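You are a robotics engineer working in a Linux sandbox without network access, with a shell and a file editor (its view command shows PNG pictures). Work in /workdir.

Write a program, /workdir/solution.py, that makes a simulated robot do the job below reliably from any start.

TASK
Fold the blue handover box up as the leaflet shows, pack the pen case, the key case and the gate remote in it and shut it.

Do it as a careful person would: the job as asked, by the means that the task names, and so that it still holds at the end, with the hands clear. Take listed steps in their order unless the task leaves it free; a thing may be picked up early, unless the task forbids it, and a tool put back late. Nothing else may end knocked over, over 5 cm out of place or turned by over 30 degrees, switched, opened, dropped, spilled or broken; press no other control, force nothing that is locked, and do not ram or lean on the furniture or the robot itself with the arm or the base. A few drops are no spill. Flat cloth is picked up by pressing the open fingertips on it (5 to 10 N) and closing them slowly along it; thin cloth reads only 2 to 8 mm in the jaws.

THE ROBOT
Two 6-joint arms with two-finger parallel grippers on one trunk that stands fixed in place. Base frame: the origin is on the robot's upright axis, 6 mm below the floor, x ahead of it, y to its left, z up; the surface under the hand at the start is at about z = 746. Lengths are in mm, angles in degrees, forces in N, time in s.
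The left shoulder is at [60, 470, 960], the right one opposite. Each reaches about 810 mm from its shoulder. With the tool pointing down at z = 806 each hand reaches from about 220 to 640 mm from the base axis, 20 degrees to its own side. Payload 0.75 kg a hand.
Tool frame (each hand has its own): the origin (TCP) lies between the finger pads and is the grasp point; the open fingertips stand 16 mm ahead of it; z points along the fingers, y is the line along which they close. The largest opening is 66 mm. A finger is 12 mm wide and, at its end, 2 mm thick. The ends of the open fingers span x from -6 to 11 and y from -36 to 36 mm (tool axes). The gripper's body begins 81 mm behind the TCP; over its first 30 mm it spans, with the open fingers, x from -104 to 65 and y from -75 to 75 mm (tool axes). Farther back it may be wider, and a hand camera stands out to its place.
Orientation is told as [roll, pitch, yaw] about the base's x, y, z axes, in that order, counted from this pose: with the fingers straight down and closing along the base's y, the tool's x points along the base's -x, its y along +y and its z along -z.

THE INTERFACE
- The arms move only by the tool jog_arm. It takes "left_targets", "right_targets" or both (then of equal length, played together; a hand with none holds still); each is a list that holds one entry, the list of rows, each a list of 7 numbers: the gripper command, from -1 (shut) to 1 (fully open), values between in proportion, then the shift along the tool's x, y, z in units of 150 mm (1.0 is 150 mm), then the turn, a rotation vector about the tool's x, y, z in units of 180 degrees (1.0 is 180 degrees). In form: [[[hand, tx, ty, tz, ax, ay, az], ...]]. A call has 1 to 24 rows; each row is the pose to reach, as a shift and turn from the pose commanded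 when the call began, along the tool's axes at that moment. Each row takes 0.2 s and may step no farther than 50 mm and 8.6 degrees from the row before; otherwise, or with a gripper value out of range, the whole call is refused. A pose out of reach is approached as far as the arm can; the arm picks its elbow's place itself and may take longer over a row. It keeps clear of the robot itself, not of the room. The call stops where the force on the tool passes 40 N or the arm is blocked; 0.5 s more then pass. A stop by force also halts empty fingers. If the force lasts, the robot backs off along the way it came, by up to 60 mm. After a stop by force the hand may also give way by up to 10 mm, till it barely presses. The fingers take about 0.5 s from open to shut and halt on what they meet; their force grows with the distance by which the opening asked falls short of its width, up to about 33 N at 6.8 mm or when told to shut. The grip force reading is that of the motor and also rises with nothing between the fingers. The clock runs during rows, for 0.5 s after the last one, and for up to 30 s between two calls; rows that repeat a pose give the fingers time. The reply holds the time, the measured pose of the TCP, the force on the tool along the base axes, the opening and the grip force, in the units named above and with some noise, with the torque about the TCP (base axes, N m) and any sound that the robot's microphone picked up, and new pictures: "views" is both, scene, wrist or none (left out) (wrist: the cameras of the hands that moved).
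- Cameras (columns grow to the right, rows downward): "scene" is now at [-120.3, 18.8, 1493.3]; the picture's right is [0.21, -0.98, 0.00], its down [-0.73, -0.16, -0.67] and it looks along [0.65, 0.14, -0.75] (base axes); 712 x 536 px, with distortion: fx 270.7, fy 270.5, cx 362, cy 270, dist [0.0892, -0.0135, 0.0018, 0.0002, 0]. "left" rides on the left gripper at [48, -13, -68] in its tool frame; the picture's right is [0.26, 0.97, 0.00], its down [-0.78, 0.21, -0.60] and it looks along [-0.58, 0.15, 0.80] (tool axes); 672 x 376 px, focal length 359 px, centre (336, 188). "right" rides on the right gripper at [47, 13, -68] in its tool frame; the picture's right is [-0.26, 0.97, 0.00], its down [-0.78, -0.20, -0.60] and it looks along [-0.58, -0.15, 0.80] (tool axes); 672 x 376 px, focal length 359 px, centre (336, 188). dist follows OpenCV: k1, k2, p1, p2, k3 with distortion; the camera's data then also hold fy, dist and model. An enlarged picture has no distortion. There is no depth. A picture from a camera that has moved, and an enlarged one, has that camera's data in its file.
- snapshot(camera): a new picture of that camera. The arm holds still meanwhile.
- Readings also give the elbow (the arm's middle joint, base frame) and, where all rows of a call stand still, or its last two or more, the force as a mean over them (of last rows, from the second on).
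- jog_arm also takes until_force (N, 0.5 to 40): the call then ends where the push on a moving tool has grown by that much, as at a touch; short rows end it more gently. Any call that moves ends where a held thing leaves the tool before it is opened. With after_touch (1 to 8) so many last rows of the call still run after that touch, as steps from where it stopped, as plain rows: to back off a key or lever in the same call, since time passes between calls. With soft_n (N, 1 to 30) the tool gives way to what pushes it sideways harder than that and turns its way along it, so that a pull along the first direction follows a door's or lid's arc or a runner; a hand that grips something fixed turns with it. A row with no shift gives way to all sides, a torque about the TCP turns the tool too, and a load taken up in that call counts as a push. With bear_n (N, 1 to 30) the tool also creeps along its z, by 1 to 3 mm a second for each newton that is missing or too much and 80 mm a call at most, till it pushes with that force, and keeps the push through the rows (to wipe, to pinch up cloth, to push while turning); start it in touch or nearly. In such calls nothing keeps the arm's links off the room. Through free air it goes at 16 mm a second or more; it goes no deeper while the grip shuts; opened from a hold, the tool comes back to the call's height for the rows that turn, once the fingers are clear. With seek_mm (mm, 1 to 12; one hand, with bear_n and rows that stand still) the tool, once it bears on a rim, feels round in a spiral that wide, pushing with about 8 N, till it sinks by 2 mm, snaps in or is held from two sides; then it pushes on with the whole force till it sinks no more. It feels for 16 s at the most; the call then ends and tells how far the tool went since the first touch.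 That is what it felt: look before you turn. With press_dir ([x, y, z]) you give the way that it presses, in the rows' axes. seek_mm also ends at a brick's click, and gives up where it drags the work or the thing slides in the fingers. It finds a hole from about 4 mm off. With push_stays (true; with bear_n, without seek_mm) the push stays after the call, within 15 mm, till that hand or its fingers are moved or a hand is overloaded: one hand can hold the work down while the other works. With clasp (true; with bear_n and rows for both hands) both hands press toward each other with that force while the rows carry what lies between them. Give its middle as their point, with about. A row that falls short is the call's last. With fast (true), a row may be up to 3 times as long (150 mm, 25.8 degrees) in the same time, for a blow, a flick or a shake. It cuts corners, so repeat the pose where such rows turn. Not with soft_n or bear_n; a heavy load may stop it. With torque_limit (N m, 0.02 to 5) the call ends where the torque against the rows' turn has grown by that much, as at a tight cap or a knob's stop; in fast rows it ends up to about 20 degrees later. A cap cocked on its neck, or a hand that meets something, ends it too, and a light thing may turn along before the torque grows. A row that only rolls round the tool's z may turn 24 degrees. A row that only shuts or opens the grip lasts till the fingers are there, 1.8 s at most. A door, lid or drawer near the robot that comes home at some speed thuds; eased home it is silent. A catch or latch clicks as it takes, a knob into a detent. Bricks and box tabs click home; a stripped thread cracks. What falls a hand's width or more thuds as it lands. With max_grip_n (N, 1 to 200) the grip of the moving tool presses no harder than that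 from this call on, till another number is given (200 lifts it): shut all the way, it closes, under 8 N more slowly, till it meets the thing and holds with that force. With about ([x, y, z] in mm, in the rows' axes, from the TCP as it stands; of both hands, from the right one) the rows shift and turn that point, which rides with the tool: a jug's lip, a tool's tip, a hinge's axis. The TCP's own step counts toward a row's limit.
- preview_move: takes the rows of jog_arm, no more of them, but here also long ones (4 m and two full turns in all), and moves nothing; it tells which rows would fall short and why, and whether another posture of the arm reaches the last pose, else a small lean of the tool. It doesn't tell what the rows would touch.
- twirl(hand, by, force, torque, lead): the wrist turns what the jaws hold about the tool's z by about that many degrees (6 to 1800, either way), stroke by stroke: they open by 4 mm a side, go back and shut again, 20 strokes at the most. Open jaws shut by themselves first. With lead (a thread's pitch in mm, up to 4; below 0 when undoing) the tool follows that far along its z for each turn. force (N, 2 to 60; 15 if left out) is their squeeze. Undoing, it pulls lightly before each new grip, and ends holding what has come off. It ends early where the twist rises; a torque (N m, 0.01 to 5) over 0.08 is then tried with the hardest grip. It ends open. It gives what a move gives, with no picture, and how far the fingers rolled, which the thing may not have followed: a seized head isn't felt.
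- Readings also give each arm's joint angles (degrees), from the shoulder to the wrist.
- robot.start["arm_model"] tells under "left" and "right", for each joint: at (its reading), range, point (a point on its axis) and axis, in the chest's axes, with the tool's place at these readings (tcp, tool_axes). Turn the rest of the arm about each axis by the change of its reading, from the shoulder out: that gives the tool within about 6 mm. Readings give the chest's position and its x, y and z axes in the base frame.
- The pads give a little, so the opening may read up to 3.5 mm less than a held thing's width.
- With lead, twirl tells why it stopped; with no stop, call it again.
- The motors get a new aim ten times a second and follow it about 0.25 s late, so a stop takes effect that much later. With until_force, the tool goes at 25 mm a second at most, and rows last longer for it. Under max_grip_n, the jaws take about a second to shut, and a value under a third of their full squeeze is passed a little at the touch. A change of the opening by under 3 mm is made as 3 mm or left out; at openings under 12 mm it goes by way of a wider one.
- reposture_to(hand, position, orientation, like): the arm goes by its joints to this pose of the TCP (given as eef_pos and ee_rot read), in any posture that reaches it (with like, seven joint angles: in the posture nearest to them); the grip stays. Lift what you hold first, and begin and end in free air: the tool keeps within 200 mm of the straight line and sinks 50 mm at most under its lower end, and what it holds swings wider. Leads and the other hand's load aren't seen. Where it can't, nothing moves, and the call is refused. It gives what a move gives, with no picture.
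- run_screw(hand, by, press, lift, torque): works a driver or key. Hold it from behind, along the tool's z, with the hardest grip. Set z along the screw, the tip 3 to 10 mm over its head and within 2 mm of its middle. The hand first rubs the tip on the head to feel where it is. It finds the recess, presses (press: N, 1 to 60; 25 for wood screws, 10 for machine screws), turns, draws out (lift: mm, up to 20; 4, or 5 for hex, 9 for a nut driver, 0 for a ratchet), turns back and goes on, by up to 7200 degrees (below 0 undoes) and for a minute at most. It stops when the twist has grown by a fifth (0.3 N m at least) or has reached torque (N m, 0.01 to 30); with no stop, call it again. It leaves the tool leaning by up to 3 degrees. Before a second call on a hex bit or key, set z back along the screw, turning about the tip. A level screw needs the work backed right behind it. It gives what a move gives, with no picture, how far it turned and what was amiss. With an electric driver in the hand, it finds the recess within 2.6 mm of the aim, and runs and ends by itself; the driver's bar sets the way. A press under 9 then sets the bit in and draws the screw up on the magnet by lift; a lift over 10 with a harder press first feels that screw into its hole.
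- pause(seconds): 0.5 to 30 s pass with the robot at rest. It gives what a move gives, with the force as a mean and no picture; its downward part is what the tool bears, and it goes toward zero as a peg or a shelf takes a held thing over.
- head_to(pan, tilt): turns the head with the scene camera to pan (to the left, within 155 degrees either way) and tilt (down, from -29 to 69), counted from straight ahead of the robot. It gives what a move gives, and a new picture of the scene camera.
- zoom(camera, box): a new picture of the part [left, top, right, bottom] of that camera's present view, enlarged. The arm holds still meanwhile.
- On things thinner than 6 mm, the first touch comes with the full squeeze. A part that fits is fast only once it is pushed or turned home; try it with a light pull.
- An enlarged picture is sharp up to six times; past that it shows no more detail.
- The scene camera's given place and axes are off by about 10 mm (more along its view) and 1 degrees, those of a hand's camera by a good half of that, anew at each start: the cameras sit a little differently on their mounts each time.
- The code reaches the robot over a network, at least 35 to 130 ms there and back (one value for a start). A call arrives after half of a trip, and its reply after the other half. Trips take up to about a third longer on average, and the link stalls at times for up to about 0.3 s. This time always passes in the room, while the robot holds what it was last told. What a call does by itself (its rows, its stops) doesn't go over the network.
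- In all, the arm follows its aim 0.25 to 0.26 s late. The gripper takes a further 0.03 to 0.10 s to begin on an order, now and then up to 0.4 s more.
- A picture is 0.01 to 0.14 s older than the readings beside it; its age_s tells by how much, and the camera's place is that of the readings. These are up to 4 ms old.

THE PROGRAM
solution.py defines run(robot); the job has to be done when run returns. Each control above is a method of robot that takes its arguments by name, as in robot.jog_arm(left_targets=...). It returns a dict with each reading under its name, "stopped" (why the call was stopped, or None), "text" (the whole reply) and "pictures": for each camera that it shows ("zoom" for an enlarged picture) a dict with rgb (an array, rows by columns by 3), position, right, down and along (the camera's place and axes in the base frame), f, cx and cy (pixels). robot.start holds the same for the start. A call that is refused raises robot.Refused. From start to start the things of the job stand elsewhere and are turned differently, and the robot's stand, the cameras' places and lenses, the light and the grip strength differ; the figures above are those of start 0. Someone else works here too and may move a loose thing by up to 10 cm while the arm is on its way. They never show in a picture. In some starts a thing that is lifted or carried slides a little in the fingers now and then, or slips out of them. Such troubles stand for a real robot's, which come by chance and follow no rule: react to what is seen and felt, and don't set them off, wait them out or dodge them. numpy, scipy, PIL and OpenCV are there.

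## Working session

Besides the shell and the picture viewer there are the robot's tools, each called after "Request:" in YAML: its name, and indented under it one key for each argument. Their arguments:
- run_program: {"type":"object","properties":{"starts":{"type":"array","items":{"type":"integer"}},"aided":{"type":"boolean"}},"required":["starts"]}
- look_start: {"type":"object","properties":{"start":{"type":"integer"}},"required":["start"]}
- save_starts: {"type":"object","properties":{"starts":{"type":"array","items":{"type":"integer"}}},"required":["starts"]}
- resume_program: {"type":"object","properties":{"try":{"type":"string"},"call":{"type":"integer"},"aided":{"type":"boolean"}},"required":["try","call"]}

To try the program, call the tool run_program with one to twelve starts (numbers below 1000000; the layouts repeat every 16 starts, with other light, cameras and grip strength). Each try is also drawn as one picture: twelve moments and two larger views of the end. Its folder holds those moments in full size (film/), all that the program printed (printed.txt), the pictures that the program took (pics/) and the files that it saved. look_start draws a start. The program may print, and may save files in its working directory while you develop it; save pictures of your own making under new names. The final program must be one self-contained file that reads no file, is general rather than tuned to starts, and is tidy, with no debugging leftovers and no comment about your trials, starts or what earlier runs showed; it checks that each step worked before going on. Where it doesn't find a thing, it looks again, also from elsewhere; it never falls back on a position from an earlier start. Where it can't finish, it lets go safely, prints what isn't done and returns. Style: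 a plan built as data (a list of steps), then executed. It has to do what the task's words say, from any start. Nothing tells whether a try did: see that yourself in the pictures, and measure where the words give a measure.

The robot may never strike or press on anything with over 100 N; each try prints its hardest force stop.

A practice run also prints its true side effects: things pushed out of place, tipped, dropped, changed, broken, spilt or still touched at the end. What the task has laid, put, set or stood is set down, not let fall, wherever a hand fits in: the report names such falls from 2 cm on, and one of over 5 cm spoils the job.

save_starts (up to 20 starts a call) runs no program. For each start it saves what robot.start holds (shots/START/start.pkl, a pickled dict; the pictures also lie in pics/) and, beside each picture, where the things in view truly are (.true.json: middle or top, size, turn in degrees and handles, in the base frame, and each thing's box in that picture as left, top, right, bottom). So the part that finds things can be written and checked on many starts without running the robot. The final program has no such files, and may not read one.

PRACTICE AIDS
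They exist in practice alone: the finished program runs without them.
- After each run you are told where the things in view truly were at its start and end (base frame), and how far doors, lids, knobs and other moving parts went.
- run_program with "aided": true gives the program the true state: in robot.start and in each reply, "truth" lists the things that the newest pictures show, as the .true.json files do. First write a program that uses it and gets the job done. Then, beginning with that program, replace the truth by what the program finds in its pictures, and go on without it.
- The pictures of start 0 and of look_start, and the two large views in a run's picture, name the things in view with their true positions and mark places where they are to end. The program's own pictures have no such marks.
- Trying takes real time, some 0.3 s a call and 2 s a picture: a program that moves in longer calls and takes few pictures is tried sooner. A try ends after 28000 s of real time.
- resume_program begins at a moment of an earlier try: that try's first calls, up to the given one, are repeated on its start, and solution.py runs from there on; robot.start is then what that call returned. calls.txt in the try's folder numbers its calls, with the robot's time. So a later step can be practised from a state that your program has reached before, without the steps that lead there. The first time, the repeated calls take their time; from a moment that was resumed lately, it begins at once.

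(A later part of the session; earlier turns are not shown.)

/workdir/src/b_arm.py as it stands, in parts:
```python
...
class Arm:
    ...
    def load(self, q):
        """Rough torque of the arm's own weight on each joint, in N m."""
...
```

```bash
cd /workdir && cat src/a_geom.py src/b_arm.py
```

```text
import cv2
import numpy as np
from scipy.optimize import least_squares
from scipy.spatial.transform import Rotation

# ---------------------------------------------------------------- poses

X, Y, Z = np.eye(3)
TOOL_DOWN = np.diag([-1.0, 1.0, -1.0])


def vec(*values):
    return np.array(values, float)


def norm(v):
    return float(np.linalg.norm(v))


def unit(v):
    v = np.asarray(v, float)
    return v / (np.linalg.norm(v, axis=-1, keepdims=True) + 1e-12)


def sin(degrees):
    return np.sin(np.radians(degrees))


def cos(degrees):
    return np.cos(np.radians(degrees))


def wrap(degrees, period=360.0):
    return (degrees + period / 2) % period - period / 2


def heading(v):
    return float(np.degrees(np.arctan2(v[1], v[0])))


def spin(rotvec):
    """Rotation matrix of a rotation vector in degrees."""
    return cv2.Rodrigues(np.radians(np.asarray(rotvec, float)))[0]


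def rotvec_of(R):
    return Rotation.from_matrix(R[:3, :3]).as_rotvec(degrees=True)


def pose(R=np.eye(3), p=(0, 0, 0)):
    T = np.eye(4)
    T[:3, :3], T[:3, 3] = R, p
    return T


def shift(p):
    return pose(p=p)


def inverse(T):
    return pose(T[:3, :3].T, -T[:3, :3].T @ T[:3, 3])


def apply(T, points):
    return np.asarray(points, float) @ T[:3, :3].T + T[:3, 3]


def about(point, axis, degrees):
    """Turn about the line through point along axis."""
    R = spin(np.asarray(axis, float) * degrees)
    return pose(R, point - R @ point)


def small_pose(v):
    """Pose from a shift in mm and a rotation vector in degrees."""
    return pose(spin(v[3:]), v[:3])


def pose_vector(T):
    return np.concatenate([T[:3, 3], rotvec_of(T)])


def blend(A, B, share):
    return A @ small_pose(pose_vector(inverse(A) @ B) * share)


def tool_axes(along, closing):
    """Tool orientation with the fingers along one direction and the jaws closing along another."""
    z = unit(along)
    y = unit(closing - z * np.dot(closing, z))
    return np.stack([np.cross(y, z), y, z], axis=1)


def squared(axes):
    """The rotation matrix nearest to rounded axes."""
    u, _, v = np.linalg.svd(axes)
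    return u @ v


# ---------------------------------------------------------------- arms

class Trouble(Exception):
    """A step did not work."""


OPEN = 66.0
TIP = vec(4.7, 0.0, 16.0)
JOINT_LOW = vec(-170, -100, 24, -170, 12, -170)
JOINT_HIGH = vec(170, 67, 170, 170, 122, 170)
# A joint rests short of its command by these weights of [load, way, way * |load|], in degrees.
LAG_GUESS = np.array([[0, 0.18, 0], [-0.155, 0.4, 0.07], [-0.16, 0.45, 0.06],
                      [-0.3, 0.3, 0], [-0.3, 0.33, 0], [0, 0.3, 0]])
LAG_DOUBT = np.array([[0.01, 0.1, 0.01], [0.08, 0.2, 0.04], [0.1, 0.2, 0.05],
                      [0.3, 0.15, 0.1], [0.3, 0.15, 0.1], [0.01, 0.15, 0.01]])


def fingertip(finger, opening):
    """End of one finger's pad (finger is +1 or -1, or 0 for the middle) in the tool frame."""
    return TIP + Y * finger * opening / 2


def tool_at(point, R, finger=0, opening=0.0):
    """Tool pose with orientation R that puts a fingertip at point."""
    return pose(R, point - R @ fingertip(finger, opening))


class Arm:
    """One arm: its kinematics, the errors of its readings, and the lag of its soft joints."""

    def __init__(self, robot, side):
        self.robot, self.side = robot, side
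        model = robot.start["arm_model"][side]
        points = np.array(model["point"]) + robot.start["chest position"]
        self.shoulder = points[1]
        upper = points[3] - points[1]
        self.upper = norm(upper)
        self.crook = heading(vec(upper[2], upper @ unit(np.cross(model["axis"][1], Z)))) - model["at"][1]
        self.fore = norm(points[5] - points[3])
        self.hand = norm(np.subtract(model["tcp"], model["point"][5]))
        self.offsets, self.base = np.zeros(6), np.zeros(3)
        self.reply = robot.start
        self.command = pose(squared(np.transpose(model["tool_axes"])), np.add(model["tcp"], robot.start["chest position"]))
        self.mount = inverse(self.command) @ camera_pose(robot.start["pictures"][side])
        self.signs = np.sign((self.links(self.angles(self.command))[1] * np.delete(model["axis"], 2, axis=0)).sum(1))
        self.aim = self.joints()
        self.way = np.zeros(6)
        self.grip = OPEN
        self.lag = LAG_GUESS.copy()
        self.lag_cov = np.array([np.diag(d ** 2) for d in LAG_DOUBT])

    def links(self, q):
        """Points and axes of the joints, and the tool pose, as the motors reckon them."""
        turn = spin(Z * q[0])
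        elbow = self.shoulder + turn @ spin(Y * (q[1] + self.crook)) @ Z * self.upper
        fore = turn @ spin(Y * (q[1] + q[2])) @ spin(Z * q[3])
        wrist = elbow + fore[:, 2] * self.fore
        R = fore @ spin(Y * q[4]) @ spin(Z * q[5])
        points = np.array([self.shoulder, self.shoulder, elbow, wrist, wrist, wrist])
        axes = np.array([Z, turn[:, 1], turn[:, 1], fore[:, 2], fore[:, 1], R[:, 2]])
        return points, axes, pose(R, wrist + R[:, 2] * self.hand)

    def angles(self, T):
        """Inverse of links."""
        reach = T[:3, 3] - T[:3, 2] * self.hand - self.shoulder
        bend = (reach @ reach - self.upper ** 2 - self.fore ** 2) / (2 * self.upper * self.fore)
        bend = np.degrees(np.arccos(np.clip(bend, -1, 1)))
        lean = (heading(vec(reach[2], norm(reach[:2])))
                - heading(vec(self.upper + self.fore * cos(bend), self.fore * sin(bend))))
        W = (spin(Z * heading(reach)) @ spin(Y * (lean + bend))).T @ T[:3, :3]
        return vec(heading(reach), lean - self.crook, bend + self.crook, heading(W[:, 2]),
                   heading(vec(W[2, 2], norm(W[:2, 2]))), heading(vec(-W[2, 0], W[2, 1])))

    def load(self, q):
        """Rough torque of the arm's own weight on each joint, in N m."""
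        points, axes, T = self.links(q)
        weights = [(1, 7.8, 0.3 * points[1] + 0.7 * points[2]), (2, 7.2, 0.38 * points[2] + 0.62 * points[3]),
                   (5, 7.2, apply(T, (-8, 0, -108)))]
        torque = np.zeros(6)
        for last, newtons, centre in weights:
            torque[:last + 1] += (np.cross(centre - points, -Z * newtons) * axes).sum(1)[:last + 1] / 1000
        return torque

    def joints(self):
        """The joint readings, made finer by the reading of the tool's place."""
        q = self.signs * np.delete(self.reply[self.side + "_joint angles"], 2)
        points, axes, T = self.links(q)
        J = np.radians(np.cross(axes, T[:3, 3] - points))
        return q + J @ np.linalg.solve(J.T @ J + 6 * np.eye(3), self.reply[self.side + "_eef_pos"] - T[:3, 3])

    def reposture(self, T):
        """Go to a pose by the joints; afterwards the commanded pose is known exactly."""
        turn = Rotation.from_matrix(T[:3, :3] @ TOOL_DOWN).as_euler("xyz", degrees=True)
        self.reply = self.robot.reposture_to(hand=self.side, position=T[:3, 3].tolist(), orientation=turn.tolist())
        self.command, self.aim, self.way = T, self.joints(), np.zeros(6)

    def true_pose(self, q):
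        return shift(self.base) @ self.links(q + self.offsets)[2]

    def solve(self, T):
        return self.angles(shift(-self.base) @ T) - self.offsets

    def margin(self, T):
        """Degrees by which the joints stay inside their range at this pose."""
        q = self.solve(T)
        return min((q - JOINT_LOW).min(), (JOINT_HIGH - q).min())

    @property
    def tool(self):
        return self.true_pose(self.joints())

    @property
    def target(self):
        return self.true_pose(self.aim)

    @property
    def opening(self):
        return self.reply[self.side + "_opening"]

    @property
    def force(self):
        return np.array(self.reply[self.side + "_contact_force"])

    def tip(self, finger=0):
        return apply(self.tool, fingertip(finger, self.opening))

    def lag_terms(self, q, way):
        load = self.load(q)
        return np.stack([load, way, way * np.abs(load)], axis=1)

    def learn_lag(self):
        """Refine the lag model from where a move through free air came to rest."""
        q = self.joints()
        terms, lags = self.lag_terms(q, self.way), self.angles(self.command) - q
        for j in np.flatnonzero(np.abs(self.way) > 0.99):
            gain = self.lag_cov[j] @ terms[j] / (terms[j] @ self.lag_cov[j] @ terms[j] + 0.12 ** 2)
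            self.lag[j] += gain * np.clip(lags[j] - self.lag[j] @ terms[j], -0.6, 0.6)
            self.lag_cov[j] -= np.outer(gain, terms[j] @ self.lag_cov[j])

    def steps_along(self, waypoints, pace, turn):
        """Joint angles and openings, row by row, along straight lines through (pose, opening) waypoints."""
        steps, T, grip = [], self.target, self.grip
        for goal, opening in waypoints:
            if self.margin(goal) < -4:
                raise Trouble(f"the {self.side} arm cannot reach its next pose")
            move = pose_vector(inverse(T) @ goal)
            count = max(1, int(np.ceil(max(norm(move[:3]) / pace, norm(move[3:]) / turn))))
            for share in np.arange(1, count + 1) / count:
                steps.append((self.solve(blend(T, goal, share)), grip + (opening - grip) * share))
            T, grip = goal, opening
        return steps

    def rows_for(self, steps):
        """Rows of one call that lead the joints through steps, with their lag allowed for."""
        rows, origin = [], inverse(self.command)
        for q, grip in steps:
            self.way = np.clip(self.way + (q - self.aim) / 0.06, np.maximum(self.way - 1, -1), np.minimum(self.way + 1, 1))
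            self.aim, self.grip = q, grip
            self.command = self.links(q + (self.lag * self.lag_terms(q, self.way)).sum(1))[2]
            move = pose_vector(origin @ self.command)
            rows.append([float(np.clip(2 * grip / OPEN - 1, -1, 1)), *(move[:3] / 150).tolist(), *(move[3:] / 180).tolist()])
        return rows

    def play(self, steps, **options):
        """Run steps. Returns False if the robot stopped short."""
        for first in range(0, len(steps), 24):
            rows = self.rows_for(steps[first:first + 24])
            self.reply = self.robot.jog_arm(**{self.side + "_targets": [rows]}, **options)
            if self.reply["stopped"] or "commanded pose" in self.reply["text"]:
                self.aim, self.way = self.joints(), np.zeros(6)
                self.command = self.links(self.aim)[2]
                return False
        return True

    def follow(self, waypoints, pace=8.0, turn=4.0, **options):
        return self.play(self.steps_along(waypoints, pace, turn), **options)

    def move(self, T, opening=None, pace=8.0, turn=4.0, **options):
        return self.follow([(T, self.grip if opening is None else opening)], pace, turn, **options)

    def jaws(self, opening, rows=2, **options):
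        return self.play([(self.aim, opening)] * rows, **options)

    def swing(self, goal, opening, height):
        """Go to goal through free air, with the fingertips at this height or more on the way."""
        def raised(T):
            T = shift(Z * max(0.0, height + 25 - T[2, 3])) @ T
            reach = T[:3, 3] - T[:3, 2] * self.hand - self.shoulder
            return shift(-unit(reach * (1, 1, 0)) * 1.1 * max(0.0, norm(reach) - self.upper - self.fore + 6)) @ T

        start, end = raised(self.target), raised(goal)
        steps = self.steps_along([(start, self.grip)], 25, 6)
        q0, q1 = self.solve(start), self.solve(end)
        fine = [self.true_pose(q0 + (q1 - q0) * share) for share in np.linspace(0, 1, 21)]
        moves = [pose_vector(inverse(a) @ b) for a, b in zip(fine, fine[1:])]
        count = 1 + int(20 * max(max(norm(m[:3]) / 36, norm(m[3:]) / 6.5) for m in moves))
        for share in np.arange(1, count + 1) / count:
            T = raised(self.true_pose(q0 + (q1 - q0) * share))
            steps.append((self.solve(T), self.grip + (opening - self.grip) * share))
        count = 2 + int((end[2, 3] - goal[2, 3]) / 16)
        steps += [(self.solve(blend(end, goal, sin(90 * share))), opening) for share in np.arange(1, count + 1) / count]
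        if self.margin(goal) < -4 or not self.play(steps + steps[-1:]):
            raise Trouble(f"the {self.side} arm did not get to its next pose")
        self.learn_lag()
```

```bash
cd /workdir && cat src/c_box.py src/d_vision.py
```

```text
# ---------------------------------------------------------------- the box
# Box frame: origin in the middle of the floor panel, y toward the lid, z up.

CARD = 3.0
SIDE_X, WALL_Y, EAR_Y, WING_X = 94.0, 79.0, 75.5, 89.7
SIDE_H, WALL_H, TOP_W, INNER_H, LID_L, WING_H, FLAP_H = 50.8, 51.5, 6.7, 48.6, 147.9, 42.8, 42.8


def mirrored(half):
    return half + [(-x, y) for x, y in reversed(half)]


def blank_panels():
    """name: (parent, a point on the crease, the crease's axis, outline), all on the flat blank."""
    panels = {
        "floor": (None, None, None, mirrored([(94, -79), (94, 79)])),
        "front": ("floor", (0, -79), -X, mirrored([(95.7, -130.5), (95.7, -79)])),
        "top": ("front", (0, -130.5), -X, mirrored([(90.8, -137.2), (91, -130.5)])),
        "inner": ("top", (0, -137.2), -X, mirrored([(33.8, -185.8), (36.2, -188.8), (67.3, -188.8),
                                                    (69.4, -185.8), (88.2, -185.8), (90.8, -137.2)])),
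        "back": ("floor", (0, 79), X, mirrored([(94.3, 79), (94.3, 130.5)])),
        "lid": ("back", (0, 130.5), X, mirrored([(90, 130.5), (90, 278.4)])),
        "flap": ("lid", (0, 278.4), X, mirrored([(84.9, 278.4), (73.2, 321.2)])),
    }
    for s in (-1, 1):
        def outline(*points):
            return [(s * x, y) for x, y in points][::s]

        panels["side", s] = ("floor", (s * SIDE_X, 0), -s * Y, outline((94, -75.7), (144.8, -75.7), (144.8, 75.7), (94, 75.7)))
        panels["front ear", s] = (("side", s), (0, -EAR_Y), -X,
                                  outline((97, -75.5), (97, -135.5), (133, -135.5), (142.9, -115.3), (142.9, -75.5)))
        panels["back ear", s] = (("side", s), (0, EAR_Y), X,
                                 outline((142.9, 75.5), (142.9, 114.2), (133, 134), (97, 134), (97, 75.5)))
        panels["wing", s] = ("lid", (s * WING_X, 0), -s * Y,
                             outline((90, 136.6), (98, 138.4), (106.2, 143.8), (114.5, 152.6), (122.9, 165.1),
                                     (132.5, 183.3), (132.5, 254.9), (90, 271.6)))
    return panels


PANELS = blank_panels()
NAMES = list(PANELS)
OUTLINES = [np.array(p[3], np.float32) for p in PANELS.values()]
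SLOTS = [np.array([(s * 33.5, -74.9), (s * 33.5, -70.3), (s * 70, -70.3), (s * 70, -74.9)][::s], np.float32) for s in (-1, 1)]


def panel_map():
    """Which panel lies at each half millimetre of the flat blank (-1 for none)."""
    chart = np.full((1200, 800), -1, np.int32)
    for index, outline in list(enumerate(OUTLINES)) + [(-1, slot) for slot in SLOTS]:
        cv2.fillPoly(chart, [np.round((outline + 200) * 2).astype(np.int32)], index)
    return chart


PANEL_MAP = panel_map()


def panel_at(points):
    cells = np.clip(np.round((points[..., :2] + 200) * 2), 0, (799, 1199)).astype(int)
    return PANEL_MAP[cells[..., 1], cells[..., 0]]


def cut_edges():
    """Samples along the cut edges of the blank: panel, place, and outward direction."""
    samples = []
    for index, outline in list(enumerate(OUTLINES)) + [(0, slot) for slot in SLOTS]:
        for a, b in zip(outline, np.roll(outline, -1, axis=0)):
            count = int(norm(b - a) / 3)
            out = unit(vec(b[1] - a[1], a[0] - b[0]))
            for share in (np.arange(count) + 0.5) / max(count, 1):
                point = a + (b - a) * share
                if panel_at(point + out) < 0:
                    samples.append((index, *point, 0, *out, 0))
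    samples = np.array(samples)
    return samples[:, 0].astype(int), samples[:, 1:4], samples[:, 4:]


EDGE_PANEL, EDGE_POINT, EDGE_OUT = cut_edges()


def carried_by(name):
    """Indices of the panels that move with this panel's crease."""
    return [NAMES.index(name)] + [i for child in NAMES if PANELS[child][0] == name for i in carried_by(child)]


class Box:
    """Pose of the box and the angles of its creases."""

    def __init__(self, T, folds=None):
        self.T = T
        self.folds = dict(folds or dict.fromkeys(NAMES[1:], 0.0))

    def folded(self, changes):
        return Box(self.T, {**self.folds, **changes})

    def at(self, x, y, z):
        return apply(self.T, (x, y, z))

    def frames(self):
        """For each panel, the pose that takes flat blank coordinates to the room."""
        frames = {"floor": self.T}
        for name in NAMES[1:]:
            parent, point, axis, _ = PANELS[name]
            frames[name] = frames[parent] @ about(vec(*point, 0), axis, self.folds[name])
        return frames

    def cast(self, eye, rays):
        """First panel that each ray from eye meets (-1 for none), and how many ray lengths away."""
        panel, depth = np.full(len(rays), -1), np.full(len(rays), np.inf)
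        for index, T in enumerate(self.frames().values()):
            origin, way = apply(inverse(T), eye), rays @ T[:3, :3]
            along = (np.sign(origin[2]) * CARD / 2 - origin[2]) / (way[:, 2] + 1e-9)
            hit = (along > 0) & (along < depth) & (panel_at(origin + way * along[:, None]) == index)
            panel[hit], depth[hit] = index, along[hit]
        return panel, depth


# ---------------------------------------------------------------- seeing

def camera_pose(picture):
    return pose(squared(np.stack([picture["right"], picture["down"], picture["along"]], axis=1)), picture["position"])


class View:
    """A picture with the pose of its camera."""

    def __init__(self, picture, T):
        self.picture, self.T = picture, T
        self.rgb = picture["rgb"].astype(np.float32)
        self.light = self.rgb.max(axis=2)
        tint = self.rgb[..., 2] - self.rgb[..., 0]
        card = tint > np.maximum(18, 0.3 * self.light)
        self.blue = np.clip(tint / np.median(np.append(tint[card], 60)), -1, 1.2).astype(np.float32)

    def project(self, points):
        p = self.picture
        local = apply(inverse(self.T), points)
        xy = local[..., :2] / np.maximum(local[..., 2:], 1.0)
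        if "dist" in p:
            r2 = np.minimum((xy ** 2).sum(-1, keepdims=True), 3)
            xy = xy * (1 + p["dist"][0] * r2 + p["dist"][1] * r2 ** 2)
        return xy * (p["f"], p.get("fy", p["f"])) + (p["cx"] - 0.5, p["cy"] - 0.5)

    def sample(self, image, pixels, outside=np.nan):
        pixels = np.clip(pixels, -99, 9999).astype(np.float32)
        return cv2.remap(image, pixels[..., 0], pixels[..., 1], cv2.INTER_LINEAR, borderValue=outside)

    def from_above(self, image, corner, shape, cell):
        """The image laid on the level plane through corner; rows run along y, columns along x."""
        rows, columns = np.indices(shape)
        return self.sample(image, self.project(corner + cell * (columns[..., None] * X + rows[..., None] * Y)), 0)

    def slopes(self, points, normals):
        """Pixels along the image normals for each millimetre that the points move."""
        here = self.project(points)
        return np.stack([((self.project(points + 0.1 * axis) - here) * normals).sum(1) * 10 for axis in (X, Y, Z)], axis=1)


def twist_columns(slopes, points, frame):
    """Change of each edge's place for a shift (mm) and turn (degrees) of the points in this frame."""
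    turning = np.radians(np.cross(points - frame[:3, 3], slopes))
    return np.hstack([slopes @ frame[:3, :3], turning @ frame[:3, :3]])


def robust_step(J, misses, scale, drift, doubt):
    """Gauss-Newton step that discounts outliers and pulls back toward the first guess."""
    step, prior = np.zeros(J.shape[1]), 1 / np.square(doubt)
    for spread in (3, 2, 1.4, 1, 1):
        weights = 1 / (1 + ((misses - J @ step) / (scale * spread)) ** 2) ** 2 / (2 * scale) ** 2
        H = J.T @ (J * weights[:, None])
        step = np.linalg.solve(H + np.diag(prior), J.T @ (weights * misses) - prior * drift)
    return step, H


FINGER = np.array([(x, y, z) for z, xs, ys in ((16, (-0.25, 9.73), (0.03, 1.72)), (-16, (-11.58, 16.12), (3.07, 15.6)))
                   for x in xs for y in ys])


def finger_edges(view, reach):
    """Outline points of the open fingers, their image normals, and how far off the picture shows them."""
    points, normals = [], []
    for finger in (1, -1):
        corners = (FINGER + Y * OPEN / 2) * (1, finger, 1)
        pixels = view.project(corners)
        hull = cv2.convexHull(pixels.astype(np.float32), returnPoints=False)[:, 0]
        for a, b in zip(hull, np.roll(hull, -1)):
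            if min(a, b) < 4:
                run = pixels[b] - pixels[a]
                count = 1 + int(norm(run) / 4)
                points += [corners[a] + (corners[b] - corners[a]) * (k + 0.5) / count for k in range(count)]
                normals += [unit(vec(run[1], -run[0]))] * count
    points, normals = np.array(points), np.array(normals)
    offsets = np.arange(-reach - 3, reach + 3.1, 0.5)
    light = view.sample(view.light, view.project(points)[:, None] + normals[:, None] * offsets[:, None], 0)
    root = np.sqrt(np.minimum(light, 100))
    rise = np.where(root[:, :-10] < 7.5, root[:, 10:] - root[:, :-10], 0)
    window = rise.argmax(1)[:, None] + np.arange(10)
    weights = np.maximum(np.take_along_axis(np.diff(light), window, axis=1), 1e-3) ** 2
    misses = (weights * (offsets[window] + 0.25)).sum(1) / weights.sum(1)
    found = rise.max(1) > 2.5
    return points[found], normals[found], misses[found]


def fit_mount(views, mount):
    """True pose of a hand camera in the tool frame, from how the open fingers look."""
    drift = np.zeros(6)
    for reach in (70, 50, 30, 15, 8, 4, 3):
        rows, misses = [], []
        for view in views:
            view.T = inverse(small_pose(drift)) @ mount
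            points, normals, miss = finger_edges(view, reach)
            rows.append(twist_columns(view.slopes(points, normals), points, np.eye(4)))
            misses.append(miss)
        drift += robust_step(np.vstack(rows), np.concatenate(misses), reach / 4, drift, vec(6, 6, 6, 0.15, 0.15, 0.15))[0]
    return inverse(small_pose(drift)) @ mount


def find_blank(view, height):
    """Rough pose of the flat blank on a table of about this height, or None."""
    cell, corner = 5.0, vec(-350, -900, height)
    votes = np.where(view.blue > 0.5, 1.0, np.where(view.blue < -0.15, -1.0, 0.0) * (view.light > 75))
    chart = view.from_above(votes.astype(np.float32), corner, (400, 310), cell)
    best = (0.0, None)
    for yaw in range(0, 360, 3):
        shape = np.full((141, 141), 0, np.float32)
        for outline in OUTLINES:
            cv2.fillPoly(shape, [np.round(outline @ spin(Z * yaw)[:2, :2].T / cell + 70).astype(np.int32)], 1)
        pattern = 2 * shape - cv2.dilate(shape, np.ones((7, 7)))
        _, score, _, (column, row) = cv2.minMaxLoc(cv2.matchTemplate(chart, pattern, cv2.TM_CCORR) / shape.sum())
        if score > best[0]:
            best = score, pose(spin(Z * yaw), corner + cell * vec(column + 70, row + 70, 0))
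    return best[1] if best[0] > 0.6 else None


def rim_edges(view, reach):
    """Rim points of the flat blank, their image normals, and how far off the picture shows them."""
    points = EDGE_POINT + Z * CARD / 2
    pixels = view.project(points)
    run = unit(view.project(points + np.cross(Z, EDGE_OUT)) - pixels)
    normals = np.stack([-run[:, 1], run[:, 0]], axis=1)
    offsets = np.arange(-reach - 6, reach + 6.1, 0.5)
    probes = pixels[:, None] + normals[:, None] * offsets[:, None]
    blue, light = view.sample(view.blue, probes), view.sample(view.light, probes)
    before, after = blue[:, 12:-13] - 0.3, blue[:, 13:-12] - 0.3
    edge = ((before >= 0) & (after < 0) & (blue[:, 6:-19] > 0.55) & (np.minimum(blue[:, 19:-6], blue[:, 25:]) < 0)
            & (np.maximum(light[:, 19:-6], light[:, 25:]) > 70))
    places = np.where(edge, offsets[12:-13] + 0.5 * before / (before - after + 1e-9), np.inf)
    misses = places[np.arange(len(points)), np.abs(places).argmin(1)]
    found = np.isfinite(misses)
    return points[found], normals[found], misses[found]


def fit_camera(view):
    """Refine view.T, a camera's pose in the flat blank's frame. Returns the fit's weight matrix, or None."""
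    for reach in (60, 50, 40, 30, 20, 12, 8, 5, 3, 3):
        points, normals, misses = rim_edges(view, reach)
        J = -twist_columns(view.slopes(points, normals), points, view.T)
        step, H = robust_step(J, misses, reach / 5, np.zeros(6), vec(12, 12, 12, 4, 4, 4))
        view.T = view.T @ small_pose(step)
    if (np.abs(misses) < 0.7).sum() < max(90, 0.75 * len(misses)):
        return None
    return np.linalg.cholesky(np.linalg.inv(np.linalg.inv(H) + np.diag([0.1] * 3 + [0.004] * 3))).T
```

```bash
cd /workdir && cat src/e_cell.py dev/dbg.py dev/mk.sh dev/show.sh dev/sub.py dev/mont.py
```

```text
# ---------------------------------------------------------------- the work place

TABLE_GUESS = 742.0


class Cell:
    """The robot, and what it knows of the things on the table."""

    def __init__(self, robot):
        self.robot = robot
        self.left, self.right = Arm(robot, "left"), Arm(robot, "right")
        self.head = robot.start["pictures"]["scene"]
        self.head_pose = camera_pose(self.head)
        self.table = TABLE_GUESS
        self.box = None

    def overview(self):
        return View(self.robot.snapshot(camera="scene")["pictures"]["scene"], self.head_pose)

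    def close_up(self, points):
        """Enlarged picture from the head that holds all these points."""
        pixels = View(self.head, self.head_pose).project(points)
        size = self.head["rgb"].shape[1::-1]
        corners = np.clip([pixels.min(0) - 7, pixels.max(0) + 8], 0, size)
        reply = self.robot.zoom(camera="scene", box=[int(v) for v in corners.ravel()])
        return View(reply["pictures"]["zoom"], self.head_pose)

    def hand_view(self, arm):
        return View(self.robot.snapshot(camera=arm.side)["pictures"][arm.side], arm.tool @ arm.mount)

    def park(self, arm):
        side = np.sign(arm.shoulder[1])
        arm.swing(pose(TOOL_DOWN, arm.shoulder + vec(250, side * 60, 110)), OPEN, self.table + 240)

    def sight_blank(self):
        """Pose of the flat blank as the head sees it."""
        T = find_blank(self.overview(), self.table + CARD / 2)
        if T is None:
            raise Trouble("the flat blank is not in view")
        view = self.close_up(apply(T, EDGE_POINT))
        view.T = inverse(T) @ self.head_pose
        if fit_camera(view) is None:
            raise Trouble("the blank's outline does not fit")
        return self.head_pose @ inverse(view.T)


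def level(T):
    return pose(spin(Z * heading(T[:3, 0])), T[:3, 3])


def leaning(arm, point, lean, yaw):
    """Fingers down, then turned about the upright by yaw and leant away from the arm's shoulder."""
    return spin(np.cross(unit((point - arm.shoulder) * (1, 1, 0)), Z) * lean) @ spin(Z * yaw) @ TOOL_DOWN


def find_the_blank(cell):
    for arm in (cell.left, cell.right):
        arm.reposture(shift(Z * 15) @ arm.command)
        cell.park(arm)
    for pan, tilt in ((8, 48), (30, 48), (-15, 48)):
        cell.head = cell.robot.head_to(pan=pan, tilt=tilt)["pictures"]["scene"]
        cell.head_pose = camera_pose(cell.head)
        try:
            T = cell.sight_blank()
        except Trouble:
            continue
        cell.box = Box(level(T))
        cell.head_pose = cell.box.T @ inverse(T) @ cell.head_pose
        cell.table = T[2, 3] - CARD / 2
        return
    raise Trouble("the flat blank was not found")


def survey_poses(cell, arm):
    """Varied tool poses from which the hand camera sees the blank."""
    centre = cell.box.at(0, 40, 0)
    out = unit((centre - arm.shoulder) * (1, 1, 0))
    across = np.cross(Z, out)
    poses = []
    for lean, cant, yaw, distance in ((0, 0, 0, 380), (20, 20, 60, 330), (50, -15, 130, 340), (20, -20, 90, 300),
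                                      (-10, 15, 10, 290), (15, -15, -60, 380), (35, 15, -110, 300)):
        for extra in range(0, 60, 5):
            R = spin(-across * (lean + extra * 0.4)) @ spin(out * cant) @ spin(Z * (heading(out) + yaw)) @ TOOL_DOWN
            sight = R @ unit(arm.mount[:3, 2] - 0.15 * arm.mount[:3, 1])
            T = pose(R, centre - out * extra * 2 - sight * (distance + 3 * extra) - R @ arm.mount[:3, 3])
            T[2, 3] = max(T[2, 3], cell.table + 130, 990 if T[0, 3] < 280 else 0)
            if arm.margin(T) > 8:
                poses.append(T)
                break
    return poses


def calibrate(cell, side):
    """Find the arm's joint offsets and camera mount from pictures of the flat blank."""
    arm = getattr(cell, side)
    shots = []
    for T in survey_poses(cell, arm):
        arm.swing(T, OPEN, cell.table + 100)
        shots.append((arm.joints(), cell.hand_view(arm)))
    cell.park(arm)
    arm.mount = mount = fit_mount([view for _, view in shots], arm.mount)
    for _ in range(2):
        fits = []
        for q, view in shots:
            view.T = inverse(cell.box.T) @ arm.true_pose(q) @ arm.mount
            weight = fit_camera(view)
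            if weight is not None:
                fits.append((q, cell.box.T @ view.T, weight))

        def misfit(x):
            arm.offsets, arm.base, arm.mount = x[:6], x[6:9], about(TIP, x[9:], 1) @ mount
            return np.concatenate([x / np.repeat((2.5, 15, 0.2), (6, 3, 3))] + [
                weight @ pose_vector(inverse(T) @ arm.true_pose(q) @ arm.mount) for q, T, weight in fits])

        misses = misfit(least_squares(misfit, np.zeros(12), loss="soft_l1").x)[12:]
    pickle.dump((fits,mount),open(f'cal_{side}.pkl','wb'))  #DEV
    print('calib', side, len(shots), len(fits), arm.offsets, arm.base, np.abs(misses).reshape(-1, 6).max(1))  #DEV
    if len(fits) < 4 or np.median(np.abs(misses)) > 2:
        raise Trouble(f"the {side} hand's pictures of the blank do not agree")
import sys,pickle,time,glob
np.set_printoptions(suppress=True,linewidth=220,precision=1)
TN={'left side':('side',-1),'right side':('side',1),'left front ear':('front ear',-1),'right front ear':('front ear',1),'left back ear':('back ear',-1),'right back ear':('back ear',1),'front wall':'front','wall top':'top','inner wall':'inner','back wall':'back','lid':'lid','lid flap':'flap','left lid wing':('wing',-1),'right lid wing':('wing',1)}
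SH={('side',-1):'L',('side',1):'R',('front ear',-1):'LF',('front ear',1):'RF',('back ear',-1):'LB',('back ear',1):'RB','front':'F','top':'T','inner':'I','back':'B','lid':'lid','flap':'flap',('wing',-1):'LW',('wing',1):'RW'}
class Spy:
    """Development wrapper: logs extra reply text, keeps the newest truth."""
    def __init__(s,robot):
        s._r=robot;s.start=robot.start;s.Refused=robot.Refused;s.n=0;s.folds={};s.seen={};s.box=None;s.clock=0;s.things={};s._truth(robot.start)
        sys.stdout=open('log.txt','w',buffering=1)
    def _truth(s,r):
        if r.get('truth'):
            s.seen={TN[t['name'][18:]]:t['now'] for t in r['truth'] if t['name'][18:] in TN};s.folds.update(s.seen)
            s.things.update({t['name']:t for t in r['truth']});s.box=s.things.get('blue handover box')
    def __getattr__(s,k):
        def f(**kw):
            r=getattr(s._r,k)(**kw);s.n+=1;s._truth(r);s.clock=r.get('clock',s.clock)
            if k in('jog_arm','reposture_to','pause'):
                for l in r['text'].split('\n'):
                    if not l.startswith(('left_','right_','chest','head','clock','left joints','right joints','stops so far')):print('  TXT',s.n,l[:260])
            return r
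        return f
    def tr(s,all=False):
        if not s.box:return ''
        return f"box{[int(v) for v in s.box['centre']]},{s.box['yaw']:.0f},t{s.box['tilt']} "+' '.join(f"{SH[k]}{'=' if k in s.seen else '~'}{s.folds[k]:.0f}" for k in SH if k in s.folds and abs(s.folds[k])>.7)
def note(cell,tag,arm=None,finger=0,pic=None):
    r=cell.robot;arm=arm or cell.left;B=inverse(cell.box.T)
    if pic and 'w' in pic: cell.hand_view(arm)
    if pic and 's' in pic: cell.close_up(apply(cell.box.T,[(x,y,z) for x in(-130,130) for y in ((-140,140) if 'l' not in pic else (-100,300)) for z in (0,70)]))
    print(f'[{r.n} {r.clock:.0f}s] {tag} aim',apply(B@arm.target,fingertip(finger,arm.opening)),'tip',apply(B,arm.tip(finger)),'F',B[:3,:3]@arm.force,'w',arm.opening,arm.reply[arm.side+'_finger_force'],r.tr())
def save(cell,tag):
    r=cell.robot;cell.robot=cell.left.robot=cell.right.robot=None
    d={k:v for k,v in cell.__dict__.items() if k not in('left','right','box')}
    pickle.dump((d,cell.left.__dict__,cell.right.__dict__,cell.box.__dict__,r.n,r.folds),open(f'state_{tag}.pkl','wb'));cell.robot=cell.left.robot=cell.right.robot=r
    print(f'SAVED {tag} at call {r.n}')
def load(robot,path):
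    d,l,r,b,n,f=pickle.load(open('/workdir/runs/'+path,'rb'));cell=Cell.__new__(Cell);cell.__dict__.update(d)
    cell.left=Arm.__new__(Arm);cell.right=Arm.__new__(Arm);cell.box=Box.__new__(Box)
    cell.left.__dict__.update(l);cell.right.__dict__.update(r);cell.box.__dict__.update(b)
    cell.robot=cell.left.robot=cell.right.robot=robot;robot.n=n;robot.folds={**f,**robot.folds};return cell
#!/bin/bash
# dev/mk.sh < experiment  : solution.py = src + dbg + experiment
cd /workdir; cat > dev/exp.py; cat src/*.py dev/dbg.py dev/exp.py > solution.py; python3 -m py_compile solution.py
#!/bin/bash
# dev/show.sh [cols width sedrange] : log + montage of last run's pictures -> pics/m.png
cd /workdir; D=${D:-$(ls -d runs/* | tail -1)}; echo $D; cut -c1-230 $D/log.txt | tail -${N:-60}
[ -n "$1" ] && python3 dev/mont.py pics/m.png $1 $2 $(ls $D/pics/*.png | tail -$3)
true
def sub(f,a,b):
    f='/workdir/src/'+f;s=open(f).read();assert s.count(a)==1,(s.count(a),a);open(f,'w').write(s.replace(a,b))
import sys,glob,os
from PIL import Image,ImageDraw
# usage: mont.py out cols width files...
out,cols,w=sys.argv[1],int(sys.argv[2]),int(sys.argv[3]);fs=sys.argv[4:]
ims=[]
for f in fs:
    im=Image.open(f).convert('RGB');im=im.resize((w,int(im.height*w/im.width)),Image.LANCZOS);ImageDraw.Draw(im).text((3,3),os.path.basename(f),fill=(255,255,0));ims.append(im)
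rows=[ims[i:i+cols] for i in range(0,len(ims),cols)]
W=Image.new('RGB',(cols*w,sum(max(i.height for i in r) for r in rows)));y=0
for r in rows:
    for k,i in enumerate(r):W.paste(i,(k*w,y))
    y+=max(i.height for i in r)
W.save(out)
```

View /workdir/start0/pics/000_scene.png

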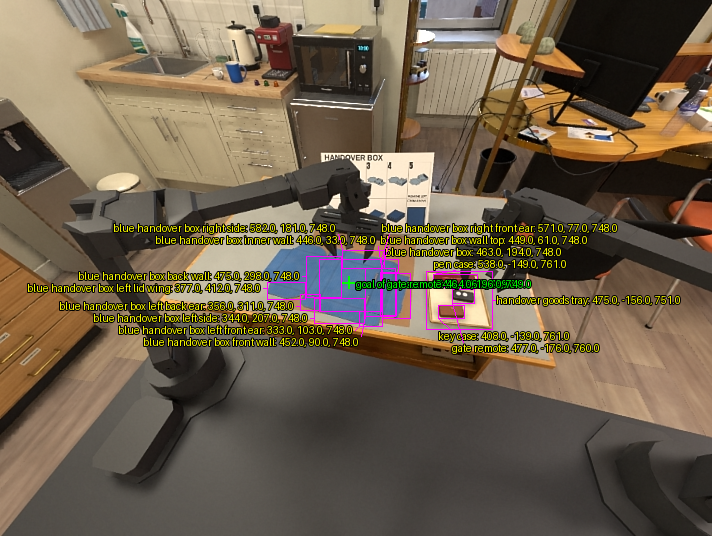

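```bash
cd /workdir && ls pics runs/010_start0 runs/010_start0/film | head -80; cat dev/exp.py; cat shots/0/pics/000_scene.true.json | python3 -c "
import json,sys
d=json.load(sys.stdin)
for t in (d if isinstance(d,list) else d.get('things',d)): print(t)
" | cut -c1-330
```

```text
pics:
all_scene.png
blank.png
leaf.png
m.png
maps.png
rect.png

runs/010_start0:
cal_left.pkl
cal_right.pkl
calls.txt
film
film.png
log.txt
pics
printed.txt
solution.py
state_cal.pkl

runs/010_start0/film:
00_0s.png
01_10s.png
02_11s.png
03_27s.png
04_46s.png
05_59s.png
06_66s.png
07_85s.png
08_97s.png
09_108s.png
10_122s.png
11_132s.png
def run(robot):
    robot=Spy(robot);cell=Cell(robot)
    find_the_blank(cell);print(cell.box.T[:3,3],heading(cell.box.T[:3,0]),robot.tr())
    for s in('left','right'):
        calibrate(cell,s)
    save(cell,'cal')
    a=cell.left;print((a.lag*100).T,(cell.right.lag*100).T);D=[];a.lag[:]=0;a.learn_lag=lambda:0
    np.set_printoptions(precision=2)
    for p in ((330,350,830),(480,130,830)):
        a.swing(pose(TOOL_DOWN,p),66,830)
        for n in (6,1):
          for s in (1,-1):
            q=a.aim;a.play([(q+s*vec(1,1,-1,1,1,1)*2.5*k/n,66) for k in range(1,n+1)]);e=a.angles(a.command)-a.joints()
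            a.jaws(66);print(n,a.way,e,a.angles(a.command)-a.joints(),a.load(a.aim))
        a.reposture(a.command)
        for s in (1,-1):
            n=6;q=a.aim;a.play([(q+s*vec(1,1,-1,1,1,1)*2.5*k/n,66) for k in range(1,n+1)]);print('rep',a.angles(a.command)-a.joints())
    q=a.aim
    for k in list(range(1,13)):
        a.play([(q+vec(1,1,-1,1,1,1)*.2*k,66)]);print(k,a.joints()-q)
{'name': 'blue handover box', 'centre': [463.0, 194.0, 748.0], 'size': [188.0, 158.0, 3.0], 'yaw': -6.0, 'tilt': 0, 'foot_top_z': [746.0, 749.0], 'box': [319, 259, 381, 311]}
{'name': 'pen case', 'centre': [538.0, -149.0, 761.0], 'size': [135.0, 36.0, 20.0], 'yaw': -81.0, 'tilt': 0, 'foot_top_z': [751.0, 771.0], 'box': [433, 274, 477, 287]}
{'name': 'blue handover box inside', 'top': [464.0, 196.0, 749.0], 'size': [161.0, 121.0], 'yaw': -6.0}
{'name': 'key case', 'centre': [408.0, -139.0, 761.0], 'size': [74.0, 38.0, 20.0], 'yaw': -78.0, 'tilt': 0, 'foot_top_z': [751.0, 771.0], 'box': [438, 305, 464, 318]}
{'name': 'gate remote', 'centre': [477.0, -176.0, 760.0], 'size': [66.0, 36.0, 18.0], 'yaw': -90.0, 'tilt': 0, 'foot_top_z': [751.0, 769.0], 'box': [452, 289, 474, 303]}
{'name': 'blue handover box left front ear', 'centre': [333.0, 103.0, 748.0], 'handles': [[341.0, 79.0, 748.0]], 'moves': 'turns', 'axis': [-0.99, 0.11, 0.0], 'pivot': [336.0, 132.0, 748.0], 'now': -0.0, 'shut_open': [90.0, 0.0], 'box': [359, 311, 382, 326]}
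{'name': 'blue handover box left side', 'centre': [344.0, 207.0, 748.0], 'moves': 'turns', 'axis': [0.11, 0.99, 0.0], 'pivot': [370.0, 204.0, 748.0], 'now': 0.0, 'shut_open': [90.0, 0.0], 'box': [314, 298, 364, 323]}
{'name': 'handover goods tray', 'centre': [475.0, -156.0, 751.0], 'size': [180.0, 210.0, 10.0], 'yaw': -83.0, 'tilt': 0, 'foot_top_z': [746.0, 756.0], 'box': [426, 271, 492, 329]}
{'name': 'blue handover box front wall', 'centre': [452.0, 90.0, 748.0], 'moves': 'turns', 'axis': [-0.99, 0.11, 0.0], 'pivot': [455.0, 116.0, 748.0], 'now': -0.0, 'shut_open': [90.0, 0.0], 'box': [365, 268, 395, 316]}
{'name': 'blue handover box wall top', 'centre': [449.0, 61.0, 748.0], 'moves': 'turns', 'axis': [-0.99, 0.11, 0.0], 'pivot': [449.0, 65.0, 748.0], 'now': -0.0, 'shut_open': [90.0, 0.0], 'box': [380, 273, 396, 315]}
{'name': 'blue handover box left back ear', 'centre': [356.0, 311.0, 748.0], 'handles': [[368.0, 332.0, 748.0]], 'moves': 'turns', 'axis': [0.99, -0.11, 0.0], 'pivot': [352.0, 282.0, 748.0], 'now': 0.0, 'shut_open': [90.0, 0.0], 'box': [300, 294, 320, 310]}
{'name': 'blue handover box inner wall', 'centre': [446.0, 33.0, 748.0], 'handles': [[444.0, 16.0, 748.0]], 'moves': 'turns', 'axis': [-0.99, 0.11, 0.0], 'pivot': [449.0, 58.0, 748.0], 'now': -0.0, 'shut_open': [90.0, 0.0], 'box': [382, 273, 410, 318]}
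{'name': 'blue handover box back wall', 'centre': [475.0, 298.0, 748.0], 'moves': 'turns', 'axis': [0.99, -0.11, 0.0], 'pivot': [472.0, 273.0, 748.0], 'now': -0.0, 'shut_open': [90.0, 0.0], 'box': [306, 256, 341, 297]}
{'name': 'blue handover box right front ear', 'centre': [571.0, 77.0, 748.0], 'handles': [[564.0, 55.0, 748.0]], 'moves': 'turns', 'axis': [-0.99, 0.11, 0.0], 'pivot': [575.0, 106.0, 748.0], 'now': -0.0, 'shut_open': [90.0, 0.0], 'box': [381, 259, 398, 272]}
{'name': 'blue handover box right side', 'centre': [582.0, 181.0, 748.0], 'moves': 'turns', 'axis': [-0.11, -0.99, 0.0], 'pivot': [557.0, 184.0, 748.0], 'now': 0.0, 'shut_open': [90.0, 0.0], 'box': [342, 250, 384, 268]}
{'name': 'blue handover box left lid wing', 'centre': [377.0, 412.0, 748.0], 'handles': [[363.0, 426.0, 748.0]], 'moves': 'turns', 'axis': [0.11, 0.99, 0.0], 'pivot': [397.0, 407.0, 748.0], 'now': 0.0, 'shut_open': [90.0, 0.0], 'box': [267, 282, 305, 299]}
```

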